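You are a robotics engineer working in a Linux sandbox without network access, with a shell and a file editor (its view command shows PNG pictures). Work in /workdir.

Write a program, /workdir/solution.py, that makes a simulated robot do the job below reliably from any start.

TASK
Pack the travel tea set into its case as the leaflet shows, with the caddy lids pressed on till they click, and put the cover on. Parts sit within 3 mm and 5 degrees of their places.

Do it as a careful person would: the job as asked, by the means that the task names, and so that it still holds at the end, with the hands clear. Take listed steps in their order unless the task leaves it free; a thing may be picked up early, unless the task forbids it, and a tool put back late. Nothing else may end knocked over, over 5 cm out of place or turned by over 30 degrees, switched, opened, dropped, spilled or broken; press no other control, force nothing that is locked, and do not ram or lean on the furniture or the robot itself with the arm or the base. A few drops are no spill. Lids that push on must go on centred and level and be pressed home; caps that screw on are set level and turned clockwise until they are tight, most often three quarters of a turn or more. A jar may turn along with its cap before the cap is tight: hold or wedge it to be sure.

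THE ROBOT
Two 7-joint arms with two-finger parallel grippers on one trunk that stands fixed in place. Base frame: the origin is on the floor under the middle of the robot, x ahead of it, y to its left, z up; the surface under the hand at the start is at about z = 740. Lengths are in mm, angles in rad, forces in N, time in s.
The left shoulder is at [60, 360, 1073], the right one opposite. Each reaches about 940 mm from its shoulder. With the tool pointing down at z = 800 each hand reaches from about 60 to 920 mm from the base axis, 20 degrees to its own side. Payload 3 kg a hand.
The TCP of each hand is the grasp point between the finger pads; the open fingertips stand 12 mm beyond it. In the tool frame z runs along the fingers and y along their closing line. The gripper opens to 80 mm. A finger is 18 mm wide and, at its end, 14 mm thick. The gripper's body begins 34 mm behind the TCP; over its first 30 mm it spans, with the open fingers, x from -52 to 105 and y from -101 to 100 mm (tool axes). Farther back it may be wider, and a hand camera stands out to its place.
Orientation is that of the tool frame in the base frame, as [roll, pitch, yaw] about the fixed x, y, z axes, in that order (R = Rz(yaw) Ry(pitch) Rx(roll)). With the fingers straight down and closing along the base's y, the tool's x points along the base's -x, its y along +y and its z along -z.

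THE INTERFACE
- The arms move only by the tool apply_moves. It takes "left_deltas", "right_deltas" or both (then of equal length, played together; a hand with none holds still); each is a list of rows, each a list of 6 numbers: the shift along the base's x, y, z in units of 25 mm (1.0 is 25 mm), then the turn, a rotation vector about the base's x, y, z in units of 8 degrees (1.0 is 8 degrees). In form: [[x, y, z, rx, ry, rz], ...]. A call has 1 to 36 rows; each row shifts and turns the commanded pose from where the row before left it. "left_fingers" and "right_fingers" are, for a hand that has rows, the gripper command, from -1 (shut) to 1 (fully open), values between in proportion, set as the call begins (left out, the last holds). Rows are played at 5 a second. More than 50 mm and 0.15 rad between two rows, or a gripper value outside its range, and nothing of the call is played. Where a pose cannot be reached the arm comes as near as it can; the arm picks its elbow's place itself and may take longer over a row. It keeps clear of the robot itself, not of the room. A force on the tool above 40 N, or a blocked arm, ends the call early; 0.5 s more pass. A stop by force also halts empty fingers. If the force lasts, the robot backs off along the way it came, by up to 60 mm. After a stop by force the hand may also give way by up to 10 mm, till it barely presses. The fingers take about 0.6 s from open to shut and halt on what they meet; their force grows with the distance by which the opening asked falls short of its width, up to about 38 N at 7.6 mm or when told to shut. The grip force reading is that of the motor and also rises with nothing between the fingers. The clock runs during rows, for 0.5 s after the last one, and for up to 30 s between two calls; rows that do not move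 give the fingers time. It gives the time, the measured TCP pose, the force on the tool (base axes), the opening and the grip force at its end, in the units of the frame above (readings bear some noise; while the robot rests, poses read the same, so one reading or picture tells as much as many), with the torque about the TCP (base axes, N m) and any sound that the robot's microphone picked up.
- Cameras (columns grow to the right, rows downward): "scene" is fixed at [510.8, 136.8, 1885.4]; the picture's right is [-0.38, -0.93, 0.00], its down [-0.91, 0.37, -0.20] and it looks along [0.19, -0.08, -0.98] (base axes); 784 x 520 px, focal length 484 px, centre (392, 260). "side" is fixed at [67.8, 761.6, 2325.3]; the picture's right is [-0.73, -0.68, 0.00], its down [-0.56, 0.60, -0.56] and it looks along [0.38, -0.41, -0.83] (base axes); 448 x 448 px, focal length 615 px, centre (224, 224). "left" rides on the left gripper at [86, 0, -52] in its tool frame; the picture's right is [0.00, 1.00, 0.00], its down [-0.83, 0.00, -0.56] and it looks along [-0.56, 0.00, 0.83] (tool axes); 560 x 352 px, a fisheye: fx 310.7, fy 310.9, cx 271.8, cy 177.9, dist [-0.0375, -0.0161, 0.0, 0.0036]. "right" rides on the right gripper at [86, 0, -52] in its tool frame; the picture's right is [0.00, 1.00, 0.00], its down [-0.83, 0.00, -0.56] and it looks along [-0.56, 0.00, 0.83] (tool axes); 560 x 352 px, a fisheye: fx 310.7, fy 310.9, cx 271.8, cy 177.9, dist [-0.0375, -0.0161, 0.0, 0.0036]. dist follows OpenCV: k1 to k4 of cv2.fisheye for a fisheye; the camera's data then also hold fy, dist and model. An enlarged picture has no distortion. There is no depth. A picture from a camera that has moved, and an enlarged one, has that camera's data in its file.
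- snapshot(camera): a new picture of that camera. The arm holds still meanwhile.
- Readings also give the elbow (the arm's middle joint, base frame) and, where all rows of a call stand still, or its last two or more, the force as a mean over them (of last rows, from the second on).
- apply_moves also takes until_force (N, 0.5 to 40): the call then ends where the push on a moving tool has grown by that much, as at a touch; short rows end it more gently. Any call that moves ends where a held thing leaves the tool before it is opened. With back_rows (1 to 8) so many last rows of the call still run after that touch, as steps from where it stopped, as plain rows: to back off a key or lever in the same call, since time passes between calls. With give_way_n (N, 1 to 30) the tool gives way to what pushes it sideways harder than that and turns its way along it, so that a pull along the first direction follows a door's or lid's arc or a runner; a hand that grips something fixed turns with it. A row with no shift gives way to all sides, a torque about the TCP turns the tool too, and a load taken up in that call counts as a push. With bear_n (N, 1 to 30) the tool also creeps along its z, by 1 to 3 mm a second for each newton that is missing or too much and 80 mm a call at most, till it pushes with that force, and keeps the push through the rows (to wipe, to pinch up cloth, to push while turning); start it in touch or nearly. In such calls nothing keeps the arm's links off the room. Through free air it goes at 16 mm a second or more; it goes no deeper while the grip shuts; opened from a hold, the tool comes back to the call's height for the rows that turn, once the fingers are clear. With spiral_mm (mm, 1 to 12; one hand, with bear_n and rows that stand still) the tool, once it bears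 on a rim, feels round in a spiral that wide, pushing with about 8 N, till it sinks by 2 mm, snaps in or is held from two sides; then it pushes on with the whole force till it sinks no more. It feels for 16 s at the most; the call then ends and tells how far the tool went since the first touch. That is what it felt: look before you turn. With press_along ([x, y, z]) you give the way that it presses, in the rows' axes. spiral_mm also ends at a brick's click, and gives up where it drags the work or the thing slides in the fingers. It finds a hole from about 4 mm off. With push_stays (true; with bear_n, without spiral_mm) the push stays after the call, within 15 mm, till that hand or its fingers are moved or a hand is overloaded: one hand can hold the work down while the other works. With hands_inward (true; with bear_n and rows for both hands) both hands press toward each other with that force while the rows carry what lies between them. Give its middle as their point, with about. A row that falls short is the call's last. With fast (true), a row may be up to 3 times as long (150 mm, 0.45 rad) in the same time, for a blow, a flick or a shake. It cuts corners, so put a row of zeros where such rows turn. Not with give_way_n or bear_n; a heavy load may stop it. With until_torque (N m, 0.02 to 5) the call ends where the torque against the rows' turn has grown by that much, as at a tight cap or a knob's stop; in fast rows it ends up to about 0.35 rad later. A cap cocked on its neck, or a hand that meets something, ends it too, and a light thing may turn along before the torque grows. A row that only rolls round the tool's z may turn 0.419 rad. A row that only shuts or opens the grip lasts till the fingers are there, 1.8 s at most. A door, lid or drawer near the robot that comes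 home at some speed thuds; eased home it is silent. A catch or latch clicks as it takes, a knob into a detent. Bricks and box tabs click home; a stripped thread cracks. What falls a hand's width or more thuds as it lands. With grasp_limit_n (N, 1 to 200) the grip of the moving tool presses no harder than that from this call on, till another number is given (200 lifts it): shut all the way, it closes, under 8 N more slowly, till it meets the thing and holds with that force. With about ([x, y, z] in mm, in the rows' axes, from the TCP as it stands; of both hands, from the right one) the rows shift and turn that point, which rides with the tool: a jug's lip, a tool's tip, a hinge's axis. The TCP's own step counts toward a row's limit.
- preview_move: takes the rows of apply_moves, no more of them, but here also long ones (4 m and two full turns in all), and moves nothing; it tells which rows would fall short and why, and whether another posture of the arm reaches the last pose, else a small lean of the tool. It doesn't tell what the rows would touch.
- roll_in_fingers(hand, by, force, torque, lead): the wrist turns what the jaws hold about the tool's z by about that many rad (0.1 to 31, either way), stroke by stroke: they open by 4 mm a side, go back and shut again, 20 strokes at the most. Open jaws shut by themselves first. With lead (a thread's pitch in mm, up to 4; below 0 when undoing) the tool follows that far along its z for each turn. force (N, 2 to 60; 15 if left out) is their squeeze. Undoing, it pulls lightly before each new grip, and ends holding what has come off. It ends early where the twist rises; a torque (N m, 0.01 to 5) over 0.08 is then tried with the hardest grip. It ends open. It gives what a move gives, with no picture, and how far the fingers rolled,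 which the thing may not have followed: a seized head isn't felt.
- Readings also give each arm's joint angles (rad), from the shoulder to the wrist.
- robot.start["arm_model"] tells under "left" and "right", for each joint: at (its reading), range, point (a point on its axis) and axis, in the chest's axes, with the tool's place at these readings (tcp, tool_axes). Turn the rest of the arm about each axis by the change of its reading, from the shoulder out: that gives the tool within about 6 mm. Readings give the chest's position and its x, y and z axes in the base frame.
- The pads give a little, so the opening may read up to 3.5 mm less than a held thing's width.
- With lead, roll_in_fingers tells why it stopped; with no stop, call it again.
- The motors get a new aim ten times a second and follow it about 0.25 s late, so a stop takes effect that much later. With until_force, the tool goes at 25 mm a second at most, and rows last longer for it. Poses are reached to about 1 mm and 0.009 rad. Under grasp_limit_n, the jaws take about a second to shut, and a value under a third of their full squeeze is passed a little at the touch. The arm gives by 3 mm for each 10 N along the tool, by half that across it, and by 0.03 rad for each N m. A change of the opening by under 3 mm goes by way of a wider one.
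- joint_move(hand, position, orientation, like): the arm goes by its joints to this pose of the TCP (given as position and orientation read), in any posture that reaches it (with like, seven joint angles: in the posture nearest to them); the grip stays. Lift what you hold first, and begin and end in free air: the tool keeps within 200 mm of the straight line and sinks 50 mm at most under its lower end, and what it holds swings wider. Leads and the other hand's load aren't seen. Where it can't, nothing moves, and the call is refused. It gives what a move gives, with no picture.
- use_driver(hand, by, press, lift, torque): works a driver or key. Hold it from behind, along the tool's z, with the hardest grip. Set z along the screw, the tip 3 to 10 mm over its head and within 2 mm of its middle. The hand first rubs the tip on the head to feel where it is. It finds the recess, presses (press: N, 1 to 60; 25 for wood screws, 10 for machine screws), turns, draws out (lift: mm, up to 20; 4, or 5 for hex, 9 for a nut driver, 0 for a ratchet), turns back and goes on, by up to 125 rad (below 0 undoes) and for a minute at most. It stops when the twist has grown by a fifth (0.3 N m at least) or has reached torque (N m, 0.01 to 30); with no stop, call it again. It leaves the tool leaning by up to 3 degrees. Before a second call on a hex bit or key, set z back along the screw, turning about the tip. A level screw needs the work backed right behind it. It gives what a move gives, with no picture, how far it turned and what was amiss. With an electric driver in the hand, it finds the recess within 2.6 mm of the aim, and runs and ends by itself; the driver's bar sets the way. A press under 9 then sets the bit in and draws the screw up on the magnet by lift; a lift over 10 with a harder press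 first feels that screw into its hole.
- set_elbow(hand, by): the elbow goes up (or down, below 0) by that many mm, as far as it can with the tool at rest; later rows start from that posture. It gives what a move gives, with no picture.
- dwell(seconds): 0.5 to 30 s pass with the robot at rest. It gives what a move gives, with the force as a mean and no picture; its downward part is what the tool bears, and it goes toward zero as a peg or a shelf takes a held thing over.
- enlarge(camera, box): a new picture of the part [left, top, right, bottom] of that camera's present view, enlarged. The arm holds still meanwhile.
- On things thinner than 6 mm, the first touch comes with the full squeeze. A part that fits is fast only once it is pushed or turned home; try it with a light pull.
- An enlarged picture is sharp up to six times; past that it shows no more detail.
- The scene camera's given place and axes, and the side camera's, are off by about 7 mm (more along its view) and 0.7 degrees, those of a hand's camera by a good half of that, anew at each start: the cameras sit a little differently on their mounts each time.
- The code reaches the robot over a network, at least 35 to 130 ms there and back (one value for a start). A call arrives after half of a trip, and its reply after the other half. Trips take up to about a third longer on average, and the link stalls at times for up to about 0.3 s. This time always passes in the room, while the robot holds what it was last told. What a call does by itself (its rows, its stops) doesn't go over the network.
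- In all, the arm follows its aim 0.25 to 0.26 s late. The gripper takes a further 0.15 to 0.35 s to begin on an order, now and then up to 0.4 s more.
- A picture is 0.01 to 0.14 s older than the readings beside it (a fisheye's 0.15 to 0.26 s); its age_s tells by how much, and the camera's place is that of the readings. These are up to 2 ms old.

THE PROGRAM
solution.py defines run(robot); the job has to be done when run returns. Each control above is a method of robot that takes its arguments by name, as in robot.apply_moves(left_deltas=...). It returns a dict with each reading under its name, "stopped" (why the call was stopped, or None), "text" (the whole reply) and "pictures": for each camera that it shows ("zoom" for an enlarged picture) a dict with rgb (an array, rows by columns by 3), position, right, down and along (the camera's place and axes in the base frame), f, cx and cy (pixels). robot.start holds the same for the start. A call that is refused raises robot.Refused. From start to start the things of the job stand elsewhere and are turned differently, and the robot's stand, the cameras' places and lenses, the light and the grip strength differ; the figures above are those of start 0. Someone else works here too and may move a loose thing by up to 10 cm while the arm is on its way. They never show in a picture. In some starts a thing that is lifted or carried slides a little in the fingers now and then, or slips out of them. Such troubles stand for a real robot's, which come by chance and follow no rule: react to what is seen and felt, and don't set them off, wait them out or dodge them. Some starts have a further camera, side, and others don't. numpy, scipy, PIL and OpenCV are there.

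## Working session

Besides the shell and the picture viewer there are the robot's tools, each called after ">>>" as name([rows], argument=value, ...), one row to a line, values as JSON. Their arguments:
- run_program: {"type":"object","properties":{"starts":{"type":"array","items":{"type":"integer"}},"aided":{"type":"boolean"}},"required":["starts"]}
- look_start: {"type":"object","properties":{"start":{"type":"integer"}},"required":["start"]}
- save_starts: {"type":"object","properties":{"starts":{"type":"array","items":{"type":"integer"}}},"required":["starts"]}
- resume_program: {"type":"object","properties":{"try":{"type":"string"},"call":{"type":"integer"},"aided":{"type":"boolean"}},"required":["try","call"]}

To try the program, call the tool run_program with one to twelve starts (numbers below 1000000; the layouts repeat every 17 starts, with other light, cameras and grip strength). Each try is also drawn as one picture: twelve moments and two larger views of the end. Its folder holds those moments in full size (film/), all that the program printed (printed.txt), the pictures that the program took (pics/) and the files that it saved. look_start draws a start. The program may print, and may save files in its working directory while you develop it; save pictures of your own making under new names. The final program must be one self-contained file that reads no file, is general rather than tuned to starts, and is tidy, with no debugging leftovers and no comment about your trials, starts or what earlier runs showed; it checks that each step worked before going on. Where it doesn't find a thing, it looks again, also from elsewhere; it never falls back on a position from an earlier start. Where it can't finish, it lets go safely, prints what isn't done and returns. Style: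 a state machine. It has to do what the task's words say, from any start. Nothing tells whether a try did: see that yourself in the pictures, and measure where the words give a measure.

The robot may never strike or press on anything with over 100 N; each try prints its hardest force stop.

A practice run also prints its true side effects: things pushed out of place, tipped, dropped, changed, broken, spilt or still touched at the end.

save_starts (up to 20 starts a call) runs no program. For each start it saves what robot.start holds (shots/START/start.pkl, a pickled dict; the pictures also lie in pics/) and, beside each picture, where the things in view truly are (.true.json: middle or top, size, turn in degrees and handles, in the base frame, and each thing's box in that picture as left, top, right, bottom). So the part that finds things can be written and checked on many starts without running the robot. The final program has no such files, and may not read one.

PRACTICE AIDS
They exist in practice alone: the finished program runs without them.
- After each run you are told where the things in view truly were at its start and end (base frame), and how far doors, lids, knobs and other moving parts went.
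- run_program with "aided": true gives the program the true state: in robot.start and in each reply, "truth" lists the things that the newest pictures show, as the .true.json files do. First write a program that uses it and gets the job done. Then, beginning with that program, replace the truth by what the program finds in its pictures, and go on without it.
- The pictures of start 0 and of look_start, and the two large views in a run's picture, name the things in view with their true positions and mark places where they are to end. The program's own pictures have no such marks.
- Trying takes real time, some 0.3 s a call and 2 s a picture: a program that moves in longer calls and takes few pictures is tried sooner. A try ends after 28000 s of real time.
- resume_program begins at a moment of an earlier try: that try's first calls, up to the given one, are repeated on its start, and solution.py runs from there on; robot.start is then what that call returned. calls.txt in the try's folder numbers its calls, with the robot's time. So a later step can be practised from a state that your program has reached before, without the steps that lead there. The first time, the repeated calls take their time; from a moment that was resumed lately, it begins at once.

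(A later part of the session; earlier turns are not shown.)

```bash
cd /workdir && cat src/c_search.py src/e_plan.py
```

```text
# ---------------------------------------------------------------- searching the table

WORKSPACE = np.array([(560.0, -660.0), (1100.0, 560.0)])
HUES = {"green": (110, 185), "gold": (66, 105), "cork": (53, 72), "wood": (25, 56), "red": (-20, 28),
        "blue": (-155, -80)}     # direction, in degrees, of (log red/green, log green/blue) seen from grey


def tint(colours):
    return np.log((colours[..., :2] + 4) / (colours[..., 1:] + 4))


def has_colour(tints, colour):
    strength = norm(tints)
    if colour == "steel":
        return strength < 0.12
    low, high = HUES[colour]
    hue = np.arctan2(tints[..., 1], tints[..., 0]) / DEG
    return ((hue - low) % 360 < high - low) & (strength > {"green": 0.08, "blue": 0.12}.get(colour, 0.2))


def workspace_grid(z, cell):
    x, y = (np.arange(low, high, cell) for low, high in WORKSPACE.T)
    return np.stack([*np.meshgrid(x, y, indexing="ij"), np.full((len(x), len(y)), z)], -1)


def peaks(score, floor, apart, most):
    """The highest local maxima of an image, as (row, column)."""
    tops = (score >= cv2.dilate(score, np.ones((apart, apart), np.uint8))) & (score > floor)
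    return np.argwhere(tops)[np.argsort(-score[tops])[:most]]


class Search:
    """Finds things on the table in one view."""

    def __init__(self, view, table):
        self.view, self.table = view, table
        colours, inside = self.flat(table, 8.0)
        tints = tint(colours[inside])
        self.grey = np.median(np.vstack([tints[norm(tints) < 0.25], (0, 0)]), 0)

    def flat(self, z, cell):
        """The view laid out on the level plane at z (rows along x), and where it shows that plane."""
        pixels = self.view.project(workspace_grid(z, cell))
        colours = sample(self.view.smooth, pixels)
        return colours, self.view.covers(pixels) & (colours.sum(-1) > 3)

    def coloured(self, colour):
        """Which pixels of the view have the colour."""
        return np.array([has_colour(tint(row) - self.grey, colour) for row in self.view.smooth])

    def mask(self, colour, z, cell):
        colours, inside = self.flat(z, cell)
        return has_colour(tint(colours) - self.grey, colour) & inside

    def colour_share(self, thing, others):
        """The share of the thing's visible skin that has its colour."""
        points = thing.skin()
        points = points[::max(1, len(points) // 300)]
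        points = points[self.view.visible(points, thing, others)]
        tints = tint(sample(self.view.smooth, self.view.project(points))) - self.grey
        return has_colour(tints, thing.kind.colour).mean() if len(points) > 5 else 0.0

    def ring_guesses(self, kind):
        """Places where the circles of a round thing show."""
        score = 0.0
        for radius, height in kind.rims:
            offsets = np.stack(np.mgrid[-32:33, -32:33][::-1], -1).astype(float)
            ring = np.exp(-(norm(offsets) - radius) ** 2)
            kernel = doubled(unit(offsets)) * (ring / ring.sum())[..., None]
            edges = edge_field(self.flat(self.table + height, 1.0)[0], 0.8)
            score = score + sum(cv2.filter2D(edges[..., k], -1, kernel[..., k]) for k in (0, 1)) / len(kind.rims)
        return [upright(*(WORKSPACE[0] + peak), self.table) for peak in peaks(score, 0.12, 9, 24)]

    def shape_guesses(self, kind, cell, height, depth):
        """Places and turns at which an oblong thing, from depth below the height to as far above, fills its colour."""
        mask = self.mask(kind.colour, self.table + height, cell).astype(np.float32)
        if not mask.any():
            return []
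        sight = workspace_grid(self.table + height, cell)[mask > 0].mean(0) - self.view.eye
        parallax = np.outer([-depth, 0, depth], sight / sight[2] - UP)[:, None, None]
        half = int((kind.radius + depth) / cell) + 9
        offsets = np.stack([*np.mgrid[-half:half + 1, -half:half + 1] * cell, np.zeros((2 * half + 1,) * 2)], -1)
        low, high = kind.skin.min(0), kind.skin.max(0)
        best, best_yaw = np.zeros_like(mask), np.zeros_like(mask)
        for yaw in np.arange(0, kind.period, 5 * DEG):
            local = (offsets + parallax) @ rot(UP * yaw)
            outside = Block(low - UP, high).distance(local + UP * high[2] / 2).min(0)
            top = (outside < 0) & (depth_in_pockets(local[1]) < 0 if kind is CASE else True)
            around = ~top & (outside < 8 * cell)
            kernel = top / top.sum() - 0.7 * around / around.sum()
            score = cv2.filter2D(mask, -1, kernel, borderType=cv2.BORDER_CONSTANT)
            best_yaw[score > best], best = yaw, np.maximum(score, best)
        return [upright(*(WORKSPACE[0] + peak * cell), self.table, best_yaw[tuple(peak)])
                for peak in peaks(best, 0.3, 15, 3)]

    def guesses(self, kind):
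        if kind.rims:
            return self.ring_guesses(kind)
        return self.shape_guesses(kind, *{CASE: (3.0, CASE_TOP, 0), COVER: (3.0, 40, 40), SCOOP: (1.5, 12, 0)}[kind])

    def has_its_colour(self, thing, others):
        return self.colour_share(thing, others) > {"red": 0.12, "blue": 0.12, "wood": 0.45}.get(thing.kind.colour, 0.68)

    def settle(self, thing, others):
        """Fits a guess. Returns the evidence for it: the edges found, less a price for those missed."""
        if thing.kind in (TEAPOT, PITCHER):
            orient(thing, self.view, others, 3)
        elif thing.kind.period:
            swivel(thing, self.view, others, np.arange(-4, 4.1, 2) * DEG, thing.kind.radius / 4, 2.0)
        else:
            slide(thing, self.view, others, 3, 1.0)
        fit_well(thing, [self.view], others)
        return thing.edges_seen * (thing.match - 0.4) * self.has_its_colour(thing, others)

    def find(self, wanted, known):
        """The things, of the wanted kinds and beside the known ones, that the view shows."""
        sites = []
        for kind in dict.fromkeys(wanted):
            guesses = (Thing(kind, pose) for pose in self.guesses(kind))
            likely = (thing for thing in guesses if not overlaps(thing, known)
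                      and (kind.radius > 50 and not kind.rims or self.has_its_colour(thing, known)))
            for thing in islice(likely, wanted.count(kind) + 4):
                evidence = self.settle(thing, known)
                if evidence > 4 and not overlaps(thing, known):
                    sites.append((evidence, thing))
        groups = []
        for evidence, thing in sorted(sites, key=lambda site: -site[0]):
            group = next((group for first, group in groups if overlaps(thing, [first])), None)
            if group is None:
                groups.append((thing, group := {}))
            group.setdefault(thing.kind, (evidence, thing))
        table = np.reshape([group.get(kind, (0,))[0] for _, group in groups for kind in wanted],
                           (len(groups), len(wanted)))
        return [groups[i][1][wanted[j]][1] for i, j in zip(*linear_sum_assignment(-table)) if table[i, j] > 0]


def overlaps(thing, others):
    """Whether the thing would stand where one of the others does."""
    for other in others:
        if norm(thing.middle[:2] - other.middle[:2]) < thing.kind.radius + other.kind.radius:
            for a, b in ((thing, other), (other, thing)):
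                hull = cv2.convexHull(carry(a.pose, a.kind.body.skin)[:, :2].astype(np.float32))
                if cv2.pointPolygonTest(hull, tuple(b.middle[:2]), True) > -8:
                    return True
    return False


# ---------------------------------------------------------------- things that have fallen

def postures(kind):
    """Rotations that sample the ways in which a thing may lie, but for a round one's turn about its axis."""
    if kind.period:
        angles = [(yaw, pitch, roll) for yaw in range(0, 180, 9) for pitch in (0, -15, 15)
                  for roll in (0, -30, 30, -90, 90, 180)]
    else:
        angles = [(yaw, lean, 0) for lean in range(0, 181, 15)
                  for yaw in np.linspace(0, 360, max(1, round(22 * np.sin(lean * DEG))), endpoint=False)]
    return Rotation.from_euler("ZYX", angles, degrees=True).as_matrix()


def strange_sites(kind, search, first_image, known):
    """Points over the table at which edges of the kind's colour show that were not there at first."""
    view = search.view
    scale = view.pixels_per_mm(known[0].position)
    strange = norm(edge_field(view.image, 1.0))
    strange *= search.coloured(kind.colour)
    change = cv2.absdiff(*(cv2.GaussianBlur(image, (0, 0), 0.7) for image in (view.image, first_image)))
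    strange *= cv2.GaussianBlur(np.array([norm(row) for row in change], np.float32), (0, 0), 2 * scale) > 12
    for thing in known:
        if thing.kind is CASE:
            rims = np.vstack([rectangle(-141, 141, -96, 96, z, 2.0)[0] for z in (0, CASE_RIM)])
            strange[view.painted(view.project(carry(thing.pose, rims)), 4 * scale)] = 0
        elif kind.colour in (thing.kind.colour, "steel"):
            strange[view.painted(view.project(carry(thing.pose, thing.kind.fine_skin)), 2.5 * scale)] = 0
    score = cv2.GaussianBlur(strange, (0, 0), 0.55 * kind.radius * scale)
    sites = view.on_plane(peaks(score, 0.008, int(60 * scale), 9)[:, ::-1].astype(float), search.table + 40)
    return [site for site in sites if (WORKSPACE[0] < site[:2]).all() and (site[:2] < WORKSPACE[1]).all()][:3]


def rough_poses(kind, site, views, known, table):
    """For each posture, the place near the first view's ray through the site that agrees best with the edges of the
    kind's colour that known things do not account for. The best poses come first."""
    ray = (site - views[0].eye) / (site - views[0].eye)[2]
    steps = np.mgrid[-24:25:4, -24:25:4, 8:97:4].reshape(3, -1).T + UP * (table - site[2])
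    places, sights, found = site + steps @ np.array([(1, 0, 0), (0, 1, 0), ray]), [], []
    for view in views:
        scale = view.pixels_per_mm(site)
        counted = view.painted(np.argwhere(Search(view, table).coloured(kind.colour))[:, ::-1], 1.5 * scale)
        for thing in known:
            if thing.kind.colour == kind.colour and norm(thing.middle - site) < 200:
                counted &= ~view.painted(view.outline(thing, known)[1], 2.6 * scale)
        image = cv2.GaussianBlur(edge_field(view.image, 0.6 * scale) * counted[..., None], (0, 0), 1.6 * scale)
        growth = norm(site - view.eye) / norm(places - view.eye)
        sights.append((view, image, view.project(places)[:, None], growth[:, None, None]))
    for axes in postures(kind):
        thing, score = Thing(kind, make_pose(site - axes[:, 2] * kind.height / 2, axes)), 0.0
        for view, image, middles, growth in sights:
            _, pixels, normals = (column[::3] for column in view.outline(thing, []))
            edges = sample(image, middles + growth * (pixels - view.project(site)))
            score = score + np.einsum("ijk,jk", edges, doubled(normals)) / np.sqrt(len(pixels) + 1)
        score[places[:, 2] - site[2] + thing.skin()[:, 2].min() < table - 6] = 0
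        found.append((score.max(), shifted(thing.pose, places[score.argmax()] - site)))
    return [pose for _, pose in sorted(found, key=lambda pair: -pair[0])]


def rests(thing, others, table):
    """Whether the thing touches the table or another thing, without sinking in."""
    skin = thing.skin()
    return abs(min(skin[:, 2].min() - table, *(other.distance(skin).min() for other in others))) < 3.5


def find_fallen(kind, site, views, known, table, places):
    """A thing of the kind that lies in any way near the site, or stands in one of the places; else None."""
    poses = rough_poses(kind.body, site, views, known, table)
    flip = make_pose(UP * kind.height, np.diag([1.0, -1.0, -1.0]))
    trials = [Thing(kind.body, pose) for pose in poses[:10] + [pose @ flip for pose in poses[:2]] + places]
    for trial in trials:
        fit(trial, views, known, FREE, (5, 4, 3, 2, 1.2, 0.7, 0.5))
    trials = [trial for trial in trials if rests(trial, known, table)]
    if not trials:
        return None
    thing = Thing(kind, likeliest(trials).pose)
    if kind.period == 2 * np.pi:
        turned = [thing.pose @ upright(0, 0, 0, turn) for turn in np.arange(0, 360, 10) * DEG]
        thing = fit_from(turned, kind, views, known, FREE)
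    return thing if fit_well(thing, views, known, FREE) > 0.42 else None


def find_cover(search):
    """The cover, also where it rests aslant on other things; else None."""
    view, trials = search.view, []
    for guess in search.guesses(COVER)[:2]:
        ray = (view.eye - guess[:3, 3]) / (view.eye - guess[:3, 3])[2]
        for height, *tilt in [(0, 0, 0), (35, 0, 0), (30, 0.2, 0), (30, -0.2, 0), (30, 0, 0.15), (30, 0, -0.15)]:
            trials.append(Thing(COVER, shifted(guess, ray * height) @ make_pose(matrix=rot((*tilt, 0)))))
            swivel(trials[-1], view, [], np.array([-4, 0, 4]) * DEG, 24, 4.0)
            fit(trials[-1], [view], [], FREE, (10, 7, 5, 3, 2, 1.2, 0.7, 0.5))
    return max((trial for trial in trials if trial.match > 0.45), key=lambda trial: trial.match, default=None)


# ---------------------------------------------------------------- planning grasps

class Relief:
    """The heights of things over the table, widened by a choice of margins."""

    def __init__(self, things, table):
        self.low = WORKSPACE[0] - 100
        self.heights = np.full(np.rint(np.ptp(WORKSPACE, axis=0) + 200).astype(int), table, np.float32)
        for thing in things:
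            points = carry(thing.pose, thing.kind.fine_skin)
            cells = np.clip((points[:, :2] - self.low + 0.5).astype(int), 0, np.array(self.heights.shape) - 1)
            np.maximum.at(self.heights, tuple(cells.T), points[:, 2].astype(np.float32))
        self.widened = {}

    def rise(self, poses, points, margin):
        """For each pose, how far it must go up for its points to clear everything."""
        if margin not in self.widened:
            disc = norm(np.moveaxis(np.mgrid[-margin:margin + 1, -margin:margin + 1], 0, -1)) < margin + 0.5
            self.widened[margin] = cv2.dilate(self.heights, disc.astype(np.uint8))
        rows = (make_pose((*-self.low, 0)) @ poses).reshape(-1, 4, 4)[:, :3].swapaxes(0, 1).astype(np.float32)
        columns, rises = np.c_[points, np.ones(len(points))].T.astype(np.float32), np.zeros(rows.shape[1])
        for first in range(0, len(rises), 64):
            x, y, z = rows[:, first:first + 64] @ columns
            under = cv2.remap(self.widened[margin], y, x, cv2.INTER_NEAREST, borderMode=cv2.BORDER_REPLICATE)
            rises[first:first + 64] = (under - z).max(1)
        return rises.reshape(poses.shape[:-2])


BODY_POINTS = np.vstack([block.skin(14.0) for block in HAND_BODY])
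MARGINS = {1: 6.0, 2: 3.5, 3: 2.2, 5: 1.0, 8: 0.3, 12: 0.0}      # room beside the fingers, and its cost


def finger_points(opening):
    return np.vstack([block.skin(4.6) for block in fingers(opening)])


def hand_points(opening):
    return np.vstack([finger_points(opening), BODY_POINTS])


class Manner(Enum):
    LIFT = auto()
    TUG = auto()            # pinched, it slides along the table
    HOOK = auto()           # it slides along the table with the fingers spread in its mouth
    DRAG = auto()           # it slides under the fingertips that press on it
    PUSH = auto()           # it slides or rolls ahead of the fingers


def styles(thing, manner):
    """Ways to take hold, as (height of the pads' middle, their offset from the axis, tilt, lean, cost)."""
    kind, grips = thing.kind, thing.kind.grips
    slants = [(tilt, 0) for tilt in (-26, -20, -14, -8, 0, 8, 14, 20, 26, 32, 38, 44)]
    if kind is COVER:
        slants = [(0, lean) for lean in range(-36, 37, 6)]
    elif thing.toppled:
        band = kind.skin[kind.skin[:, 1] > kind.skin[:, 1].max() - 0.3, 2]
        heights = [(height, 0) for height in np.linspace(band.min(), band.max(), 1 + int(np.ptp(band) / 9))]
        heights += [(band.max() + 4, 2)] + [(band.min() - under, under / 2) for under in (4, 9, 10.5, 12)]
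        return np.array([(height, offset, tilt * DEG, 0, cost + (abs(height - kind.height / 2) + abs(offset)) / 15)
                         for height, cost in heights for offset in ((0, -30, 30) if kind.across else (0,))
                         for tilt in range(-175, 180, 10)])
    elif manner is Manner.HOOK:
        radius, height = kind.mouth
        room = np.sqrt(radius ** 2 - 14.5 ** 2) - 8.5
        grips = [(height - 7, share * room, 2 + 2 * share) for share in (0, 0.5, 1)]
        slants = [(tilt, 0) for tilt in (8, 26, 32, 38, 44, 49)]
    return np.array([(tips + 9 * (np.cos(tilt) + abs(np.sin(tilt))), shift, tilt, lean, cost)
                     for tips, offset, cost in grips for tilt, lean in np.array(slants) * DEG
                     for shift in {offset, -offset}])


def grasps(kind, ways, yaws):
    """Tool poses in a thing's frame, by style and by turn about its axis."""
    tools = [make_pose((offset, 0, height), tool_axes(0.0, tilt, lean)) @ make_pose(-3 * UP)
             for height, offset, tilt, lean, _ in ways]
    return np.array([upright(*kind.hold) @ upright(0, 0, 0, yaw) for yaw in yaws]) @ np.array(tools)[:, None]


def poses_of(positions, axes):
    """An array of poses from arrays of positions and of axes that broadcast together."""
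    poses = np.tile(np.eye(4), (*np.broadcast_shapes(positions.shape[:-1], axes.shape[:-2]), 1, 1))
    poses[..., :3, :3], poses[..., :3, 3] = axes, positions
    return poses


@dataclass
class Plan:
    arm: Arm
    thing: Thing
    goal: np.ndarray        # the thing's pose at the end
    grasp: np.ndarray       # the tool's pose in the thing's frame
    opening: float          # of the fingers as they come down
    manner: Manner
    cost: float
    pick: np.ndarray = None     # the tool's pose when it took hold
    attempts: int = 0           # to seat the thing


def cheapest(plans):
    return min(filter(None, plans), key=lambda plan: plan.cost, default=None)


def least_cost(plans):
    return min((plan.cost for plan in plans), default=np.inf)


class Planner:
    """Chooses the arm and the grasp that take a thing from where it is to a goal."""

    def __init__(self, arms, thing, others, table, manner=Manner.LIFT):
        self.arms, self.thing, self.table, self.manner = arms, thing, table, manner
        self.relief, self.own_relief = Relief(others, table), Relief([thing], table - 100)
        kind, ways = thing.kind, styles(thing, manner)
        width = np.ptp(kind.skin[:, 1]) if thing.toppled else kind.width
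        self.opening = 0.0 if manner in (Manner.HOOK, Manner.PUSH) else width + kind.spread
        self.fingers = finger_points(self.opening)
        self.yaws = np.arange(0, 360, 180 if kind.across else 7.5) * DEG
        self.grasps, self.prices = grasps(kind, ways, self.yaws), ways[:, -1]
        self.usable = manner is Manner.HOOK or self.passes_thing(thing.pose @ self.grasps)
        self.picks = self.rate(thing.pose, True)

    def passes_thing(self, poses):
        """Whether the hand can come down to the tool poses without meeting the thing itself."""
        return self.own_relief.rise(poses, hand_points(self.opening + 4), 3) < -0.3

    def rate_tools(self, arm, poses, wanted):
        """The cost of each wanted pose of the tool, and the room beside the fingers there."""
        possible = wanted & (poses[..., 2, 2] < -0.45)
        for lift in (0, 60):
            possible[possible] = arm.reaches(make_pose(UP * lift) @ poses[possible])
        possible[possible] = self.relief.rise(poses[possible], BODY_POINTS, 10) < -4
        room, cost = np.zeros(possible.shape), np.full(possible.shape, np.inf)
        for margin, price in MARGINS.items():
            possible[possible] = self.relief.rise(poses[possible], self.fingers, margin) < -1
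            room[possible], cost[possible] = margin, price
        tools = poses[room > 0]
        spare, bend, turn = arm.posture(tools)
        strain = 4 * np.exp(-spare / 8) + np.exp((0.1 - bend) / 0.2) + ((turn + 0.6) / 2.2) ** 2
        slant = (np.arccos(np.minimum(-tools[:, 2, 2], 1)) / (31 * DEG)) ** 2
        cost[room > 0] += strain + slant + 40 * tools[:, 2, 1] ** 2 * (self.thing.kind is not COVER)
        return cost, room

    def rate(self, pose, wanted):
        """For each arm, the ratings of the wanted grasps on the thing at that pose."""
        return {arm: self.rate_tools(arm, pose @ self.grasps, wanted & self.usable) for arm in self.arms}

    def plan(self, arm, goal, grasp, room, cost):
        wider = np.clip(2 * room - 4, 0, 9) if self.manner in (Manner.LIFT, Manner.TUG) else 0
        return Plan(arm, self.thing, goal, grasp, min(self.opening + wider, FULL_OPENING), self.manner, cost)

    def akin(self, ratings):
        """The grasps that hold the thing like one of those rated possible."""
        possible = np.any([np.isfinite(cost) for cost, _ in ratings.values()], 0)
        return possible if self.thing.kind.period == 2 * np.pi else possible.any(1, keepdims=True)

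    def way_is_free(self, arm, start, goal, grasp, room=8):
        if self.manner is Manner.LIFT:
            return arm.reaches(arm.way(shifted(start @ grasp, UP * 60), shifted(goal @ grasp, UP * 60))[1], 0.0).all()
        path = arm.between(start @ grasp, goal @ grasp, np.linspace(0, 1, 16))
        skin = carry(inverse(grasp), self.thing.kind.skin + UP * 3)
        margin = next((margin for margin in (8, 5, 2) if self.relief.rise(path[0], skin, margin) < 0), 0)
        return (arm.reaches(path).all() and self.relief.rise(path[1:], skin, margin).max() < 0
                and self.relief.rise(path, hand_points(self.opening), int(min(room, 8))).max() < -3)

    def link(self, start, picks, goal, places):
        """The cheapest plan from start to goal with the rated grasps, or None."""
        kind, plans = self.thing.kind, []
        spins = self.yaws[:, None] - self.yaws
        allowed = np.abs(wrap(spins, kind.period)) < 0.01 if kind.period else np.ones(spins.shape, bool)
        for arm in self.arms:
            (pick, room), (place, _) = picks[arm], places[arm]
            rows = np.flatnonzero(np.isfinite(pick.min(1) + place.min(1)))
            first, last = (arm.posture(pose @ self.grasps[rows])[2] for pose in (start, goal))
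            costs = self.prices[rows, None, None] + pick[rows, :, None] + place[rows, None]
            costs = np.where(allowed, costs + 0.4 * abs(first[:, :, None] - last[:, None]), np.inf)
            for row, i, j in zip(*np.unravel_index(np.argsort(costs, None)[:30], costs.shape)):
                grasp, end = self.grasps[rows[row], i], goal @ upright(0, 0, 0, spins[j, i])
                if np.isfinite(costs[row, i, j]) and self.way_is_free(arm, start, end, grasp):
                    plans.append(self.plan(arm, end, grasp, room[rows[row], i], costs[row, i, j]))
                    break
        return cheapest(plans)

    def direct(self, goal):
        return self.link(self.thing.pose, self.picks, goal, self.rate(goal, self.akin(self.picks)))

    def by_way_of(self, spots, goal, later):
        """The first leg of a way to the goal on which the thing is put down at one of the spots, or None.

        later is the planner for the second leg.
        """
        places, ways = later.rate(goal, True), []
        if not (self.akin(self.picks).any() and later.akin(places).any()):
            return None
        for spot in islice((spot for spot in spots if self.relief.rise(spot, self.thing.kind.skin, 12) < 1), 600):
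            first = self.direct(spot)
            second = first and later.link(spot, later.rate(spot, later.akin(places)), goal, places)
            if second:
                first.cost += second.cost
                ways.append(first)
                if len(ways) == 16:
                    break
        return cheapest(ways)

    def righting(self, places):
        """The move that does most to stand a fallen thing up: it is set on its edge at one of the places, and settles.

        If it will still lie then, its top shall point to the shoulder, for the next move.
        """
        kind, plans = self.thing.kind, []
        yaws, tilts = (grid.ravel() * DEG for grid in np.mgrid[0:360:30, -48:64:6])
        for arm, (pick, room) in self.picks.items():
            prices = self.prices + pick.min(1)
            for style in sorted(np.flatnonzero(prices < 14), key=prices.__getitem__):
                grasp = self.grasps[style, pick[style].argmin()]
                axes = tool_axes(yaws, tilts) @ grasp[:3, :3].T
                leans = np.arccos(np.clip(axes[:, 2, 2], -1, 1)) / DEG
                rests = kind.resting[np.minimum(leans + 12, 180).astype(int)]
                level = axes[:, :, 2] * (1, 1, 0)
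                lowest = (axes[:, 2] @ kind.skin.T).min(1, keepdims=True)
                goals = poses_of(places[:, None] - level * kind.height / 2 - lowest * UP, axes)
                facing = unit(arm.shoulder - places) @ unit(level).T
                costs = prices[style] + rests / 5 + abs(leans - rests) / 20 + (rests > 0) * (14 - 4 * facing)
                costs += self.rate_tools(arm, goals @ grasp, costs < least_cost(plans))[0]
                best = np.unravel_index(costs.argmin(), costs.shape)
                if costs[best] < least_cost(plans) and self.way_is_free(arm, self.thing.pose, goals[best], grasp):
                    plans.append(self.plan(arm, goals[best], grasp, room[style, pick[style].argmin()], costs[best]))
        return cheapest(plans)

    def push(self, crowding):
        """The push with shut fingers that does most to lessen the crowding, a cost of where the thing's middle is."""
        thing, plans = self.thing, []
        gaps, heights, yaws, tilts = (grid.ravel() for grid in np.meshgrid(
            range(24, 76, 4), (self.table + 17, thing.middle[2] + 11), range(0, 360, 30), range(-26, 43, 13)))
        for way in heading(np.arange(0, 360, 15) * DEG):
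            gains = {far: crowding(thing.middle) - crowding(thing.middle + far * way) for far in (35, 60, 85)}
            if max(gains.values()) < 0.3:
                continue
            behind = thing.middle * (1, 1, 0) - np.outer(gaps, way) + np.outer(heights, UP)
            tools = poses_of(behind, tool_axes(yaws * DEG, tilts * DEG))
            usable = self.passes_thing(tools)
            for arm in self.arms:
                costs, room = self.rate_tools(arm, tools, usable)
                best = (costs + gaps / 8).argmin()
                for far, gain in gains.items():
                    goal, grasp = shifted(thing.pose, far * way), inverse(thing.pose) @ tools[best]
                    cost = costs[best] - 2 * gain if gain > 0.3 else np.inf
                    if cost < least_cost(plans) and self.way_is_free(arm, thing.pose, goal, grasp, room[best]):
                        plans.append(self.plan(arm, goal, grasp, room[best], cost))
        return cheapest(plans)
```

```bash
cd /workdir && sed -n 1,390p src/f_job.py
```

```text
# ---------------------------------------------------------------- the job

TABLE = 740.0       # about; it is measured by touch
FINGERTIP = np.array([0.0, 0.0, 12.0])
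TOLERANCE = (3.0, 5 * DEG)
NESTING = 9.0       # a cup stands so much higher than the one that it sits in
EASY_REACH = 855.0  # from a shoulder, along the table
PATIENCE = 16       # so many plans and troubles in a row, with nothing packed in between, end the job
TIME_LIMIT = 3000.0     # s


@dataclass(eq=False)
class Slot:
    """A place in the case, as the leaflet shows it."""
    step: int
    name: str
    kind: Kind
    place: tuple            # x, y and z in the case's frame
    host: "Slot" = None     # the slot whose thing it rests on
    play: float = 0.0       # how far off its host's middle it may be set
    thing: Thing = None     # what has been packed there
    corrections: int = 0    # how often it was set anew


def leaflet_slots():
    """The places in the order in which they are filled."""
    def pocket(step, name, kind, key):
        return Slot(step, name, kind, (*POCKETS[key][:2], POCKET_FLOOR))

    def on(step, name, kind, host, height, play=0.0):
        return Slot(step, name, kind, tuple(np.add(host.place, UP * height)), host, play)

    cups = [pocket(3, f"lower cup {i}", CUP, f"cup {i}") for i in (1, 2, 3)]
    blue, red = pocket(5, "blue caddy", BLUE_CADDY, "blue"), pocket(5, "red caddy", RED_CADDY, "red")
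    pitcher, teapot = pocket(7, "pitcher", PITCHER, "pitcher"), pocket(7, "teapot", TEAPOT, "teapot")
    infuser = on(8, "infuser", INFUSER, teapot, 15.5, 0.7)
    return [Slot(2, "scoop", SCOOP, (np.mean(SCOOP_SLOT[:2]), np.mean(SCOOP_SLOT[2:]), SLOT_FLOOR)), *cups,
            *(on(4, f"upper cup {i}", CUP, cup, NESTING, 1.0) for i, cup in enumerate(cups, 1)), blue, red,
            *(on(6, f"lid of the {tin.name}", CADDY_LID, tin, 50.0) for tin in (blue, red)), pitcher, teapot,
            on(8, "strainer", STRAINER, pitcher, 40.0, 0.6), infuser,
            on(9, "teapot lid", TEAPOT_LID, infuser, 37.5, 0.7), Slot(10, "cover", COVER, (0, 0, CASE_RIM))]


class State(Enum):
    CALIBRATE = auto()
    SURVEY = auto()
    LOCATE = auto()
    CHOOSE = auto()
    APPROACH = auto()
    GRASP = auto()
    TUG = auto()
    DRAG = auto()
    PUSH = auto()
    CARRY = auto()
    SEAT = auto()
    RELEASE = auto()
    PRESS = auto()
    VERIFY = auto()
    INSPECT = auto()
    RECOVER = auto()
    PUT_BACK = auto()
    FINISH = auto()
    DONE = auto()


def surroundings(point, radius, height):
    return np.vstack([circle(*point[:2], point[2] + z, radius, radius / 3)[0] for z in (0, height)])


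class Job:
    """The state machine. Each state is a method that returns the next state, or raises Trouble."""

    def __init__(self, robot):
        self.rig, self.slots, self.table = Rig(robot), leaflet_slots(), TABLE
        self.case, self.loose, self.newcomers = None, [], []
        self.search = self.first_image = self.table_top = None
        self.slot = self.plan = self.held = None
        self.patience, self.clicked, self.inspected = PATIENCE, False, False

    def run(self, state=State.CALIBRATE):
        while state is not State.DONE:
            try:
                state = getattr(self, state.name.lower())()
            except (Trouble, self.rig.robot.Refused) as trouble:
                print(f"{state.name.lower()}: {trouble}")
                self.patience -= 1
                if state is State.FINISH:
                    state = State.DONE
                else:
                    state = State.FINISH if self.exhausted() else State.RECOVER
        left = [slot.name for slot in self.slots if not slot.thing or self.misfit(slot, slot.thing) > 1]
        print("Not done: " + ", ".join(left) if left else "The tea set is packed and the cover is on.")

    # ---- what is where

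    @property
    def arm(self):
        return self.plan.arm

    @property
    def idle_arm(self):
        return next(arm for arm in self.rig.arms if arm is not self.arm)

    def exhausted(self):
        return self.patience < 0 or self.rig.readings["t"] > TIME_LIMIT

    def nearest_arm(self, point):
        return min(self.rig.arms, key=lambda arm: norm(arm.shoulder - point))

    def open_slots(self):
        return [slot for slot in self.slots if not slot.thing]

    def packed(self):
        return [slot.thing for slot in self.slots if slot.thing]

    def topmost(self):
        """The filled slots with nothing packed on them."""
        hosts = [slot.host for slot in self.slots if slot.thing]
        return [slot for slot in self.slots if slot.thing and slot not in hosts]

    def others(self, *but):
        return [thing for thing in [self.case, *self.packed(), *self.loose] if thing and thing not in but]

    def missing(self):
        wanted = [slot.kind for slot in self.open_slots()]
        for thing in self.loose:
            wanted.remove(thing.kind)
        return wanted

    def is_holding(self):
        return bool(self.held) and self.arm.width > 5 and self.arm.reading("gripper_force") > 3

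    def stands_on_table(self, thing):
        return lean_of(thing.pose) < 6 * DEG and thing.position[2] < self.table + 3

    def misfit(self, slot, thing):
        """How far the thing is from the slot's place, as a share of what is allowed."""
        miss = inverse(self.case.pose @ upright(*slot.place)) @ thing.pose
        turn = abs(wrap(yaw_of(miss), thing.kind.period)) if thing.kind.period else 0.0
        return max(norm(miss[:3, 3]) / TOLERANCE[0], max(lean_of(miss), turn) / TOLERANCE[1])

    def goal(self, slot):
        """The slot's place, or the nearest to it that its host allows."""
        goal = self.case.pose @ upright(*slot.place)
        if slot.host and slot.host.thing:
            aside = (carry(slot.host.thing.pose, UP * slot.host.kind.height) - goal[:3, 3]) * (1, 1, 0)
            goal = shifted(goal, unit(aside) * max(norm(aside) - slot.play, 0))
        return goal

    def destination(self):
        """The held thing's goal, turned as planned."""
        if not self.slot:
            return self.plan.goal
        goal = self.goal(self.slot)
        spin = yaw_of(self.plan.goal) - yaw_of(goal)
        period = self.held.kind.period
        return goal @ upright(0, 0, 0, spin - wrap(spin, period) if period else spin)

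    def place(self, thing, pose):
        """Notes a thing's new pose; the case takes its contents along."""
        if thing is self.case:
            for content in self.packed():
                content.pose = pose @ inverse(thing.pose) @ content.pose
        thing.pose = pose

    def refit(self, thing, views, reach=4.0, give=np.inf, axes=np.eye(3)[:2]):
        """Fits a thing anew within reach of its known pose along two axes. Returns whether it is there.

        It keeps its height and its lean, unless the pictures put them off by more than give (mm or 1.5 degrees each).
        """
        others = self.others(thing)
        near, far = Thing(thing.kind, thing.pose), Thing(thing.kind, thing.pose)
        slide(far, views[0], others, reach, max(0.5, reach / 8), axes)
        best = near if fit_well(near, views, others) > fit_well(far, views, others) - 0.02 else far
        free = Thing(thing.kind, best.pose)
        if fit(free, views, others, FREE, (3.0, 2.0, 1.2, 0.7, 0.5)) < 0.42 and best.match < 0.42:
            return False
        change = difference(free.pose, best.pose)
        if max(abs(change[2]), norm(change[3:5]) / (1.5 * DEG)) > give and free.match > best.match + 0.03 * give:
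            best = free
        self.place(thing, best.pose)
        thing.match = best.match
        return True

    def find_case_again(self, search):
        """Follows the case if it has been moved. Under a fallen cover it cannot be seen."""
        if self.refit(self.case, [search.view], 8.0):
            return
        cover = self.missing() == [COVER] and find_cover(search)
        if cover and norm(cover.position - self.case.position) < 200:
            return
        for guess in search.guesses(CASE):
            turn = wrap(yaw_of(guess) - yaw_of(self.case.pose), np.pi)
            self.place(self.case, upright(*guess[:3, 3], yaw_of(self.case.pose) + turn))
            moved = Thing(CASE, self.case.pose)
            search.settle(moved, self.packed())
            self.place(self.case, moved.pose)
            if self.refit(self.case, [search.view]):
                return
        raise Trouble("the case is not in sight")

    # ---- plans

    def planner(self, thing, others=None, manner=Manner.LIFT):
        return Planner(self.rig.arms, thing, others or self.others(thing), self.table, manner)

    def detour(self, thing, spots, goal, later):
        """A move of the thing to one of the spots, from where the later planner takes it to the goal."""
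        lift = self.planner(thing).by_way_of(spots, goal, later)
        if lift and lift.cost < 12 or not thing.kind.mouth or not self.stands_on_table(thing):
            return lift
        return cheapest([lift, self.planner(thing, manner=Manner.HOOK).by_way_of(spots, goal, later)])

    def places(self, thing):
        """Points on the table, those first that are near the thing and near a shoulder."""
        def effort(spot):
            return norm(spot - thing.position) + min(norm(spot[:2] - arm.shoulder[:2]) for arm in self.rig.arms) / 2

        places = [spot for spot in workspace_grid(self.table, 25.0).reshape(-1, 3)
                  if cv2.pointPolygonTest(self.table_top, tuple(spot[:2]), True) > 0]
        return np.array(sorted(places, key=effort))

    def spots(self, thing):
        """Upright poses for the thing on the table."""
        turns = np.array([0, -25, 25, -50, 50] if thing.kind.period else [0]) * DEG
        return [upright(*place, yaw_of(thing.pose) + turn) for place in self.places(thing) for turn in turns]

    def crowding(self, thing, points):
        """A cost for having the thing's middle over the points: other things are near, or the shoulders far."""
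        low = points * (1, 1, 0) + UP * (self.table + 12)
        gap = np.min([other.distance(low) for other in self.others(thing)], 0) - thing.kind.radius
        stretch = np.min([norm((low - arm.shoulder)[..., :2]) for arm in self.rig.arms], 0)
        return np.maximum(100 - gap, 0) ** 2 / 400 + np.maximum(stretch - 720, 0) / 30

    def candidates(self, slot):
        goal = self.goal(slot)[:3, 3]
        return sorted((thing for thing in self.loose if thing.kind is slot.kind), key=lambda t: norm(t.position - goal))

    def early_plan(self):
        """A move of the teapot, if the tall caddies, once in the case, would bar the way to it."""
        slot = next(slot for slot in self.slots if slot.kind is TEAPOT)
        earlier = [s for s in self.slots[:self.slots.index(slot)] if not s.thing]
        if [s.kind for s in earlier[:2]] != [BLUE_CADDY, RED_CADDY]:
            return None
        teapot, goal = self.candidates(slot)[0], self.goal(slot)
        staying = [thing for thing in self.others(teapot) if thing not in self.loose
                   or all(thing.kind is not s.kind for s in earlier)]
        later = self.planner(teapot, staying + [Thing(s.kind, self.goal(s)) for s in earlier])
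        late = later.direct(goal) or later.by_way_of(self.spots(teapot), goal, later)
        if late and late.cost < 16:
            return None
        early = self.detour(teapot, self.spots(teapot), goal, later)
        return early if early and (not late or early.cost < late.cost - 2) else None

    def righting_plan(self, thing):
        places, chosen = self.places(thing), []
        for place in places[np.argsort(self.crowding(thing, places) + np.arange(len(places)) / 100)[:40]]:
            if all(norm(place - other) > 70 for other in chosen):
                chosen.append(place)
        return self.planner(thing).righting(np.array(chosen[:3]))

    def push_plan(self, thing):
        """A push into the open, for a thing on the table that the fingers cannot get round."""
        def crowding(point):
            return self.crowding(thing, point) + max(-cv2.pointPolygonTest(self.table_top, tuple(point[:2]), True), 0)

        on_table = thing.skin()[:, 2].min() < self.table + 3
        return self.planner(thing, manner=Manner.PUSH).push(crowding) if on_table else None

    def clearing_plan(self, thing):
        """A move that takes one of the thing's neighbours out of the way."""
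        def distance(pose):
            return norm(pose[:3, 3] - thing.position)

        neighbours = [other for other in self.loose if other.kind is not COVER and 0 < distance(other.pose) < 150]
        for other in sorted(neighbours, key=lambda other: distance(other.pose)):
            goal = self.goal(next(slot for slot in self.open_slots() if slot.kind is other.kind))
            for far in (210, distance(other.pose) + 45):
                spots = [spot for spot in self.spots(other) if distance(spot) > far]
                plan = self.detour(other, spots, goal, self.planner(other))
                if plan:
                    return plan
        return None

    def case_plan(self):
        """A tug on the case, if it stands so far out that a place in it is hard to reach."""
        slots = self.open_slots()
        places = np.array([slot.place for slot in slots])
        shoulders = np.array([self.nearest_arm(self.candidates(slot)[0].position).shoulder for slot in slots])

        def stretch(pose):
            return norm((carry(pose, places) - shoulders)[:, :2]).max()

        if stretch(self.case.pose) < EASY_REACH + 12 or any(slot.thing for slot in self.slots[1:4]):
            return None
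        planner = self.planner(self.case, self.loose, Manner.TUG)
        steps = [np.array([x, y, 0, 0, 0, turn * DEG]) for x in range(-130, 1, 10) for y in range(-60, 61, 10)
                 for turn in (0, -6, 6, -12, 12)]
        goals = (nudged(self.case.pose, step) for step in sorted(steps, key=lambda s: norm(s[:2]) + 50 * abs(s[5])))
        plans = (planner.direct(goal) for goal in goals if stretch(goal) < EASY_REACH)
        return next(filter(None, plans), None)

    def drag_plan(self, cover):
        """A pull on the cover's top that brings its handle within reach."""
        arm = self.nearest_arm(cover.position)
        inward = (arm.shoulder - cover.position) * (1, 1, 0)
        axes = tool_axes(arm.bearing(cover.position), -26 * DEG)
        tool = make_pose(cover.position + 74 * unit(inward) + UP * COVER_TOP - axes @ FINGERTIP, axes)
        if norm(inward) < 880 or not arm.reaches(tool):
            return None
        goal = shifted(cover.pose, inward - 850 * unit(inward))
        return Plan(arm, cover, goal, inverse(cover.pose) @ tool, 0.0, Manner.DRAG, 0.0)

    def best_move(self, pairs, due):
        """For pairs of a thing and a slot: the best plan, and its slot if it ends there."""
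        thing, slot = pairs[0]
        options = [(self.planner(t).direct(self.goal(s)), s) for t, s in pairs if s in due and not t.toppled]
        plan, target = min((option for option in options if option[0]), key=lambda o: o[0].cost, default=(None, None))
        if plan and (plan.cost < 12 or thing.kind is COVER):
            return plan, target
        if thing.kind is COVER and self.stands_on_table(thing):
            detour = self.drag_plan(thing)
        else:
            detour = (self.righting_plan(thing) if thing.toppled
                      else self.detour(thing, self.spots(thing), self.goal(slot), self.planner(thing)))
            if not (plan or detour):
                detour = self.push_plan(thing) or self.clearing_plan(thing)
        if not (plan or detour):
            raise Trouble(f"no way to take the {slot.name}")
        return (detour, None) if cheapest([plan, detour]) is detour else (plan, target)

    # ---- moves and looks

    def travel(self, arm, target, opening=None):
        """Up, across and down to the target, high enough for the hand and what it holds."""
        held = self.held if self.plan and arm is self.arm else None
        relief = Relief(self.others(held), self.table)
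        points = hand_points(arm.width if held else FULL_OPENING)
        if held:
            points = np.vstack([points, carry(inverse(self.plan.grasp), held.kind.skin)])
        stops, path = arm.way(arm.pose, target, bool(held) and held.kind is COVER)
        level = (path[:, 2, 3] + relief.rise(path, points, 16)).max() + 12
        stops = [shifted(stop, UP * max(level - stop[2, 3], 0)) for stop in stops]
        arm.move(*stops, target, opening=opening, stride=32.0 if held else 46.0, rest=2)

    def park(self, *arms):
        for arm in arms:
            if norm(arm.pose[:3, 3] - arm.home()[:3, 3]) > 20:
                arm.swing(arm.home(), opening=FULL_OPENING, rest=0)

    def come_down(self):
        """Lowers the fingers to their planned place at the thing."""
        arm, thing = self.arm, self.plan.thing
        pick = thing.pose @ self.plan.grasp
        above = self.over(thing, pick, 16)
        arm.move(above)
        arm.trim(above, tolerance=0.8, tries=2)
        if arm.play([pick], 8.0, until_force=7.0):
            raise Trouble(f"the fingers met something beside the {thing.kind.name}")
        arm.trim(pick, tolerance=0.8, tries=2)

    def let_go(self):
        """Frees the fingers and draws them straight up."""
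        arm, thing = self.arm, self.plan.thing
        width = arm.width + 0.6 if self.is_holding() else self.plan.opening - thing.kind.spread
        arm.grip(0.0 if self.plan.manner is Manner.HOOK else max(width, thing.kind.width) + thing.kind.spread)
        self.held = None
        rise = self.over(thing, arm.pose, 45)[2, 3] - arm.pose[2, 3]
        arm.move(shifted(arm.pose, UP * max(rise, 10)), stride=20.0, rest=2)

    def over(self, thing, pose, clearance):
        """The tool pose raised until the TCP stands that far over the thing's top."""
        return shifted(pose, UP * (thing.skin()[:, 2].max() + clearance - pose[2, 3]))

    def raised(self, goal, margin, clearance):
        """The tool pose at which the held thing hangs that far over all that is within the margin of its goal."""
        rise = Relief(self.others(self.held), self.table).rise(goal, self.held.kind.skin, margin)
        return shifted(goal, UP * (rise + clearance)) @ self.plan.grasp

    def look_around(self, point, radius, height):
        return self.rig.look(self.arm.name, surroundings(point, radius, height))

    def look_at(self, thing, margin):
        skin = thing.skin()
        foot = np.r_[thing.middle[:2], skin[:, 2].min()]
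        return self.look_around(foot, norm(skin[:, :2] - foot[:2]).max() + margin, np.ptp(skin[:, 2]))

    def watch(self, point):
```

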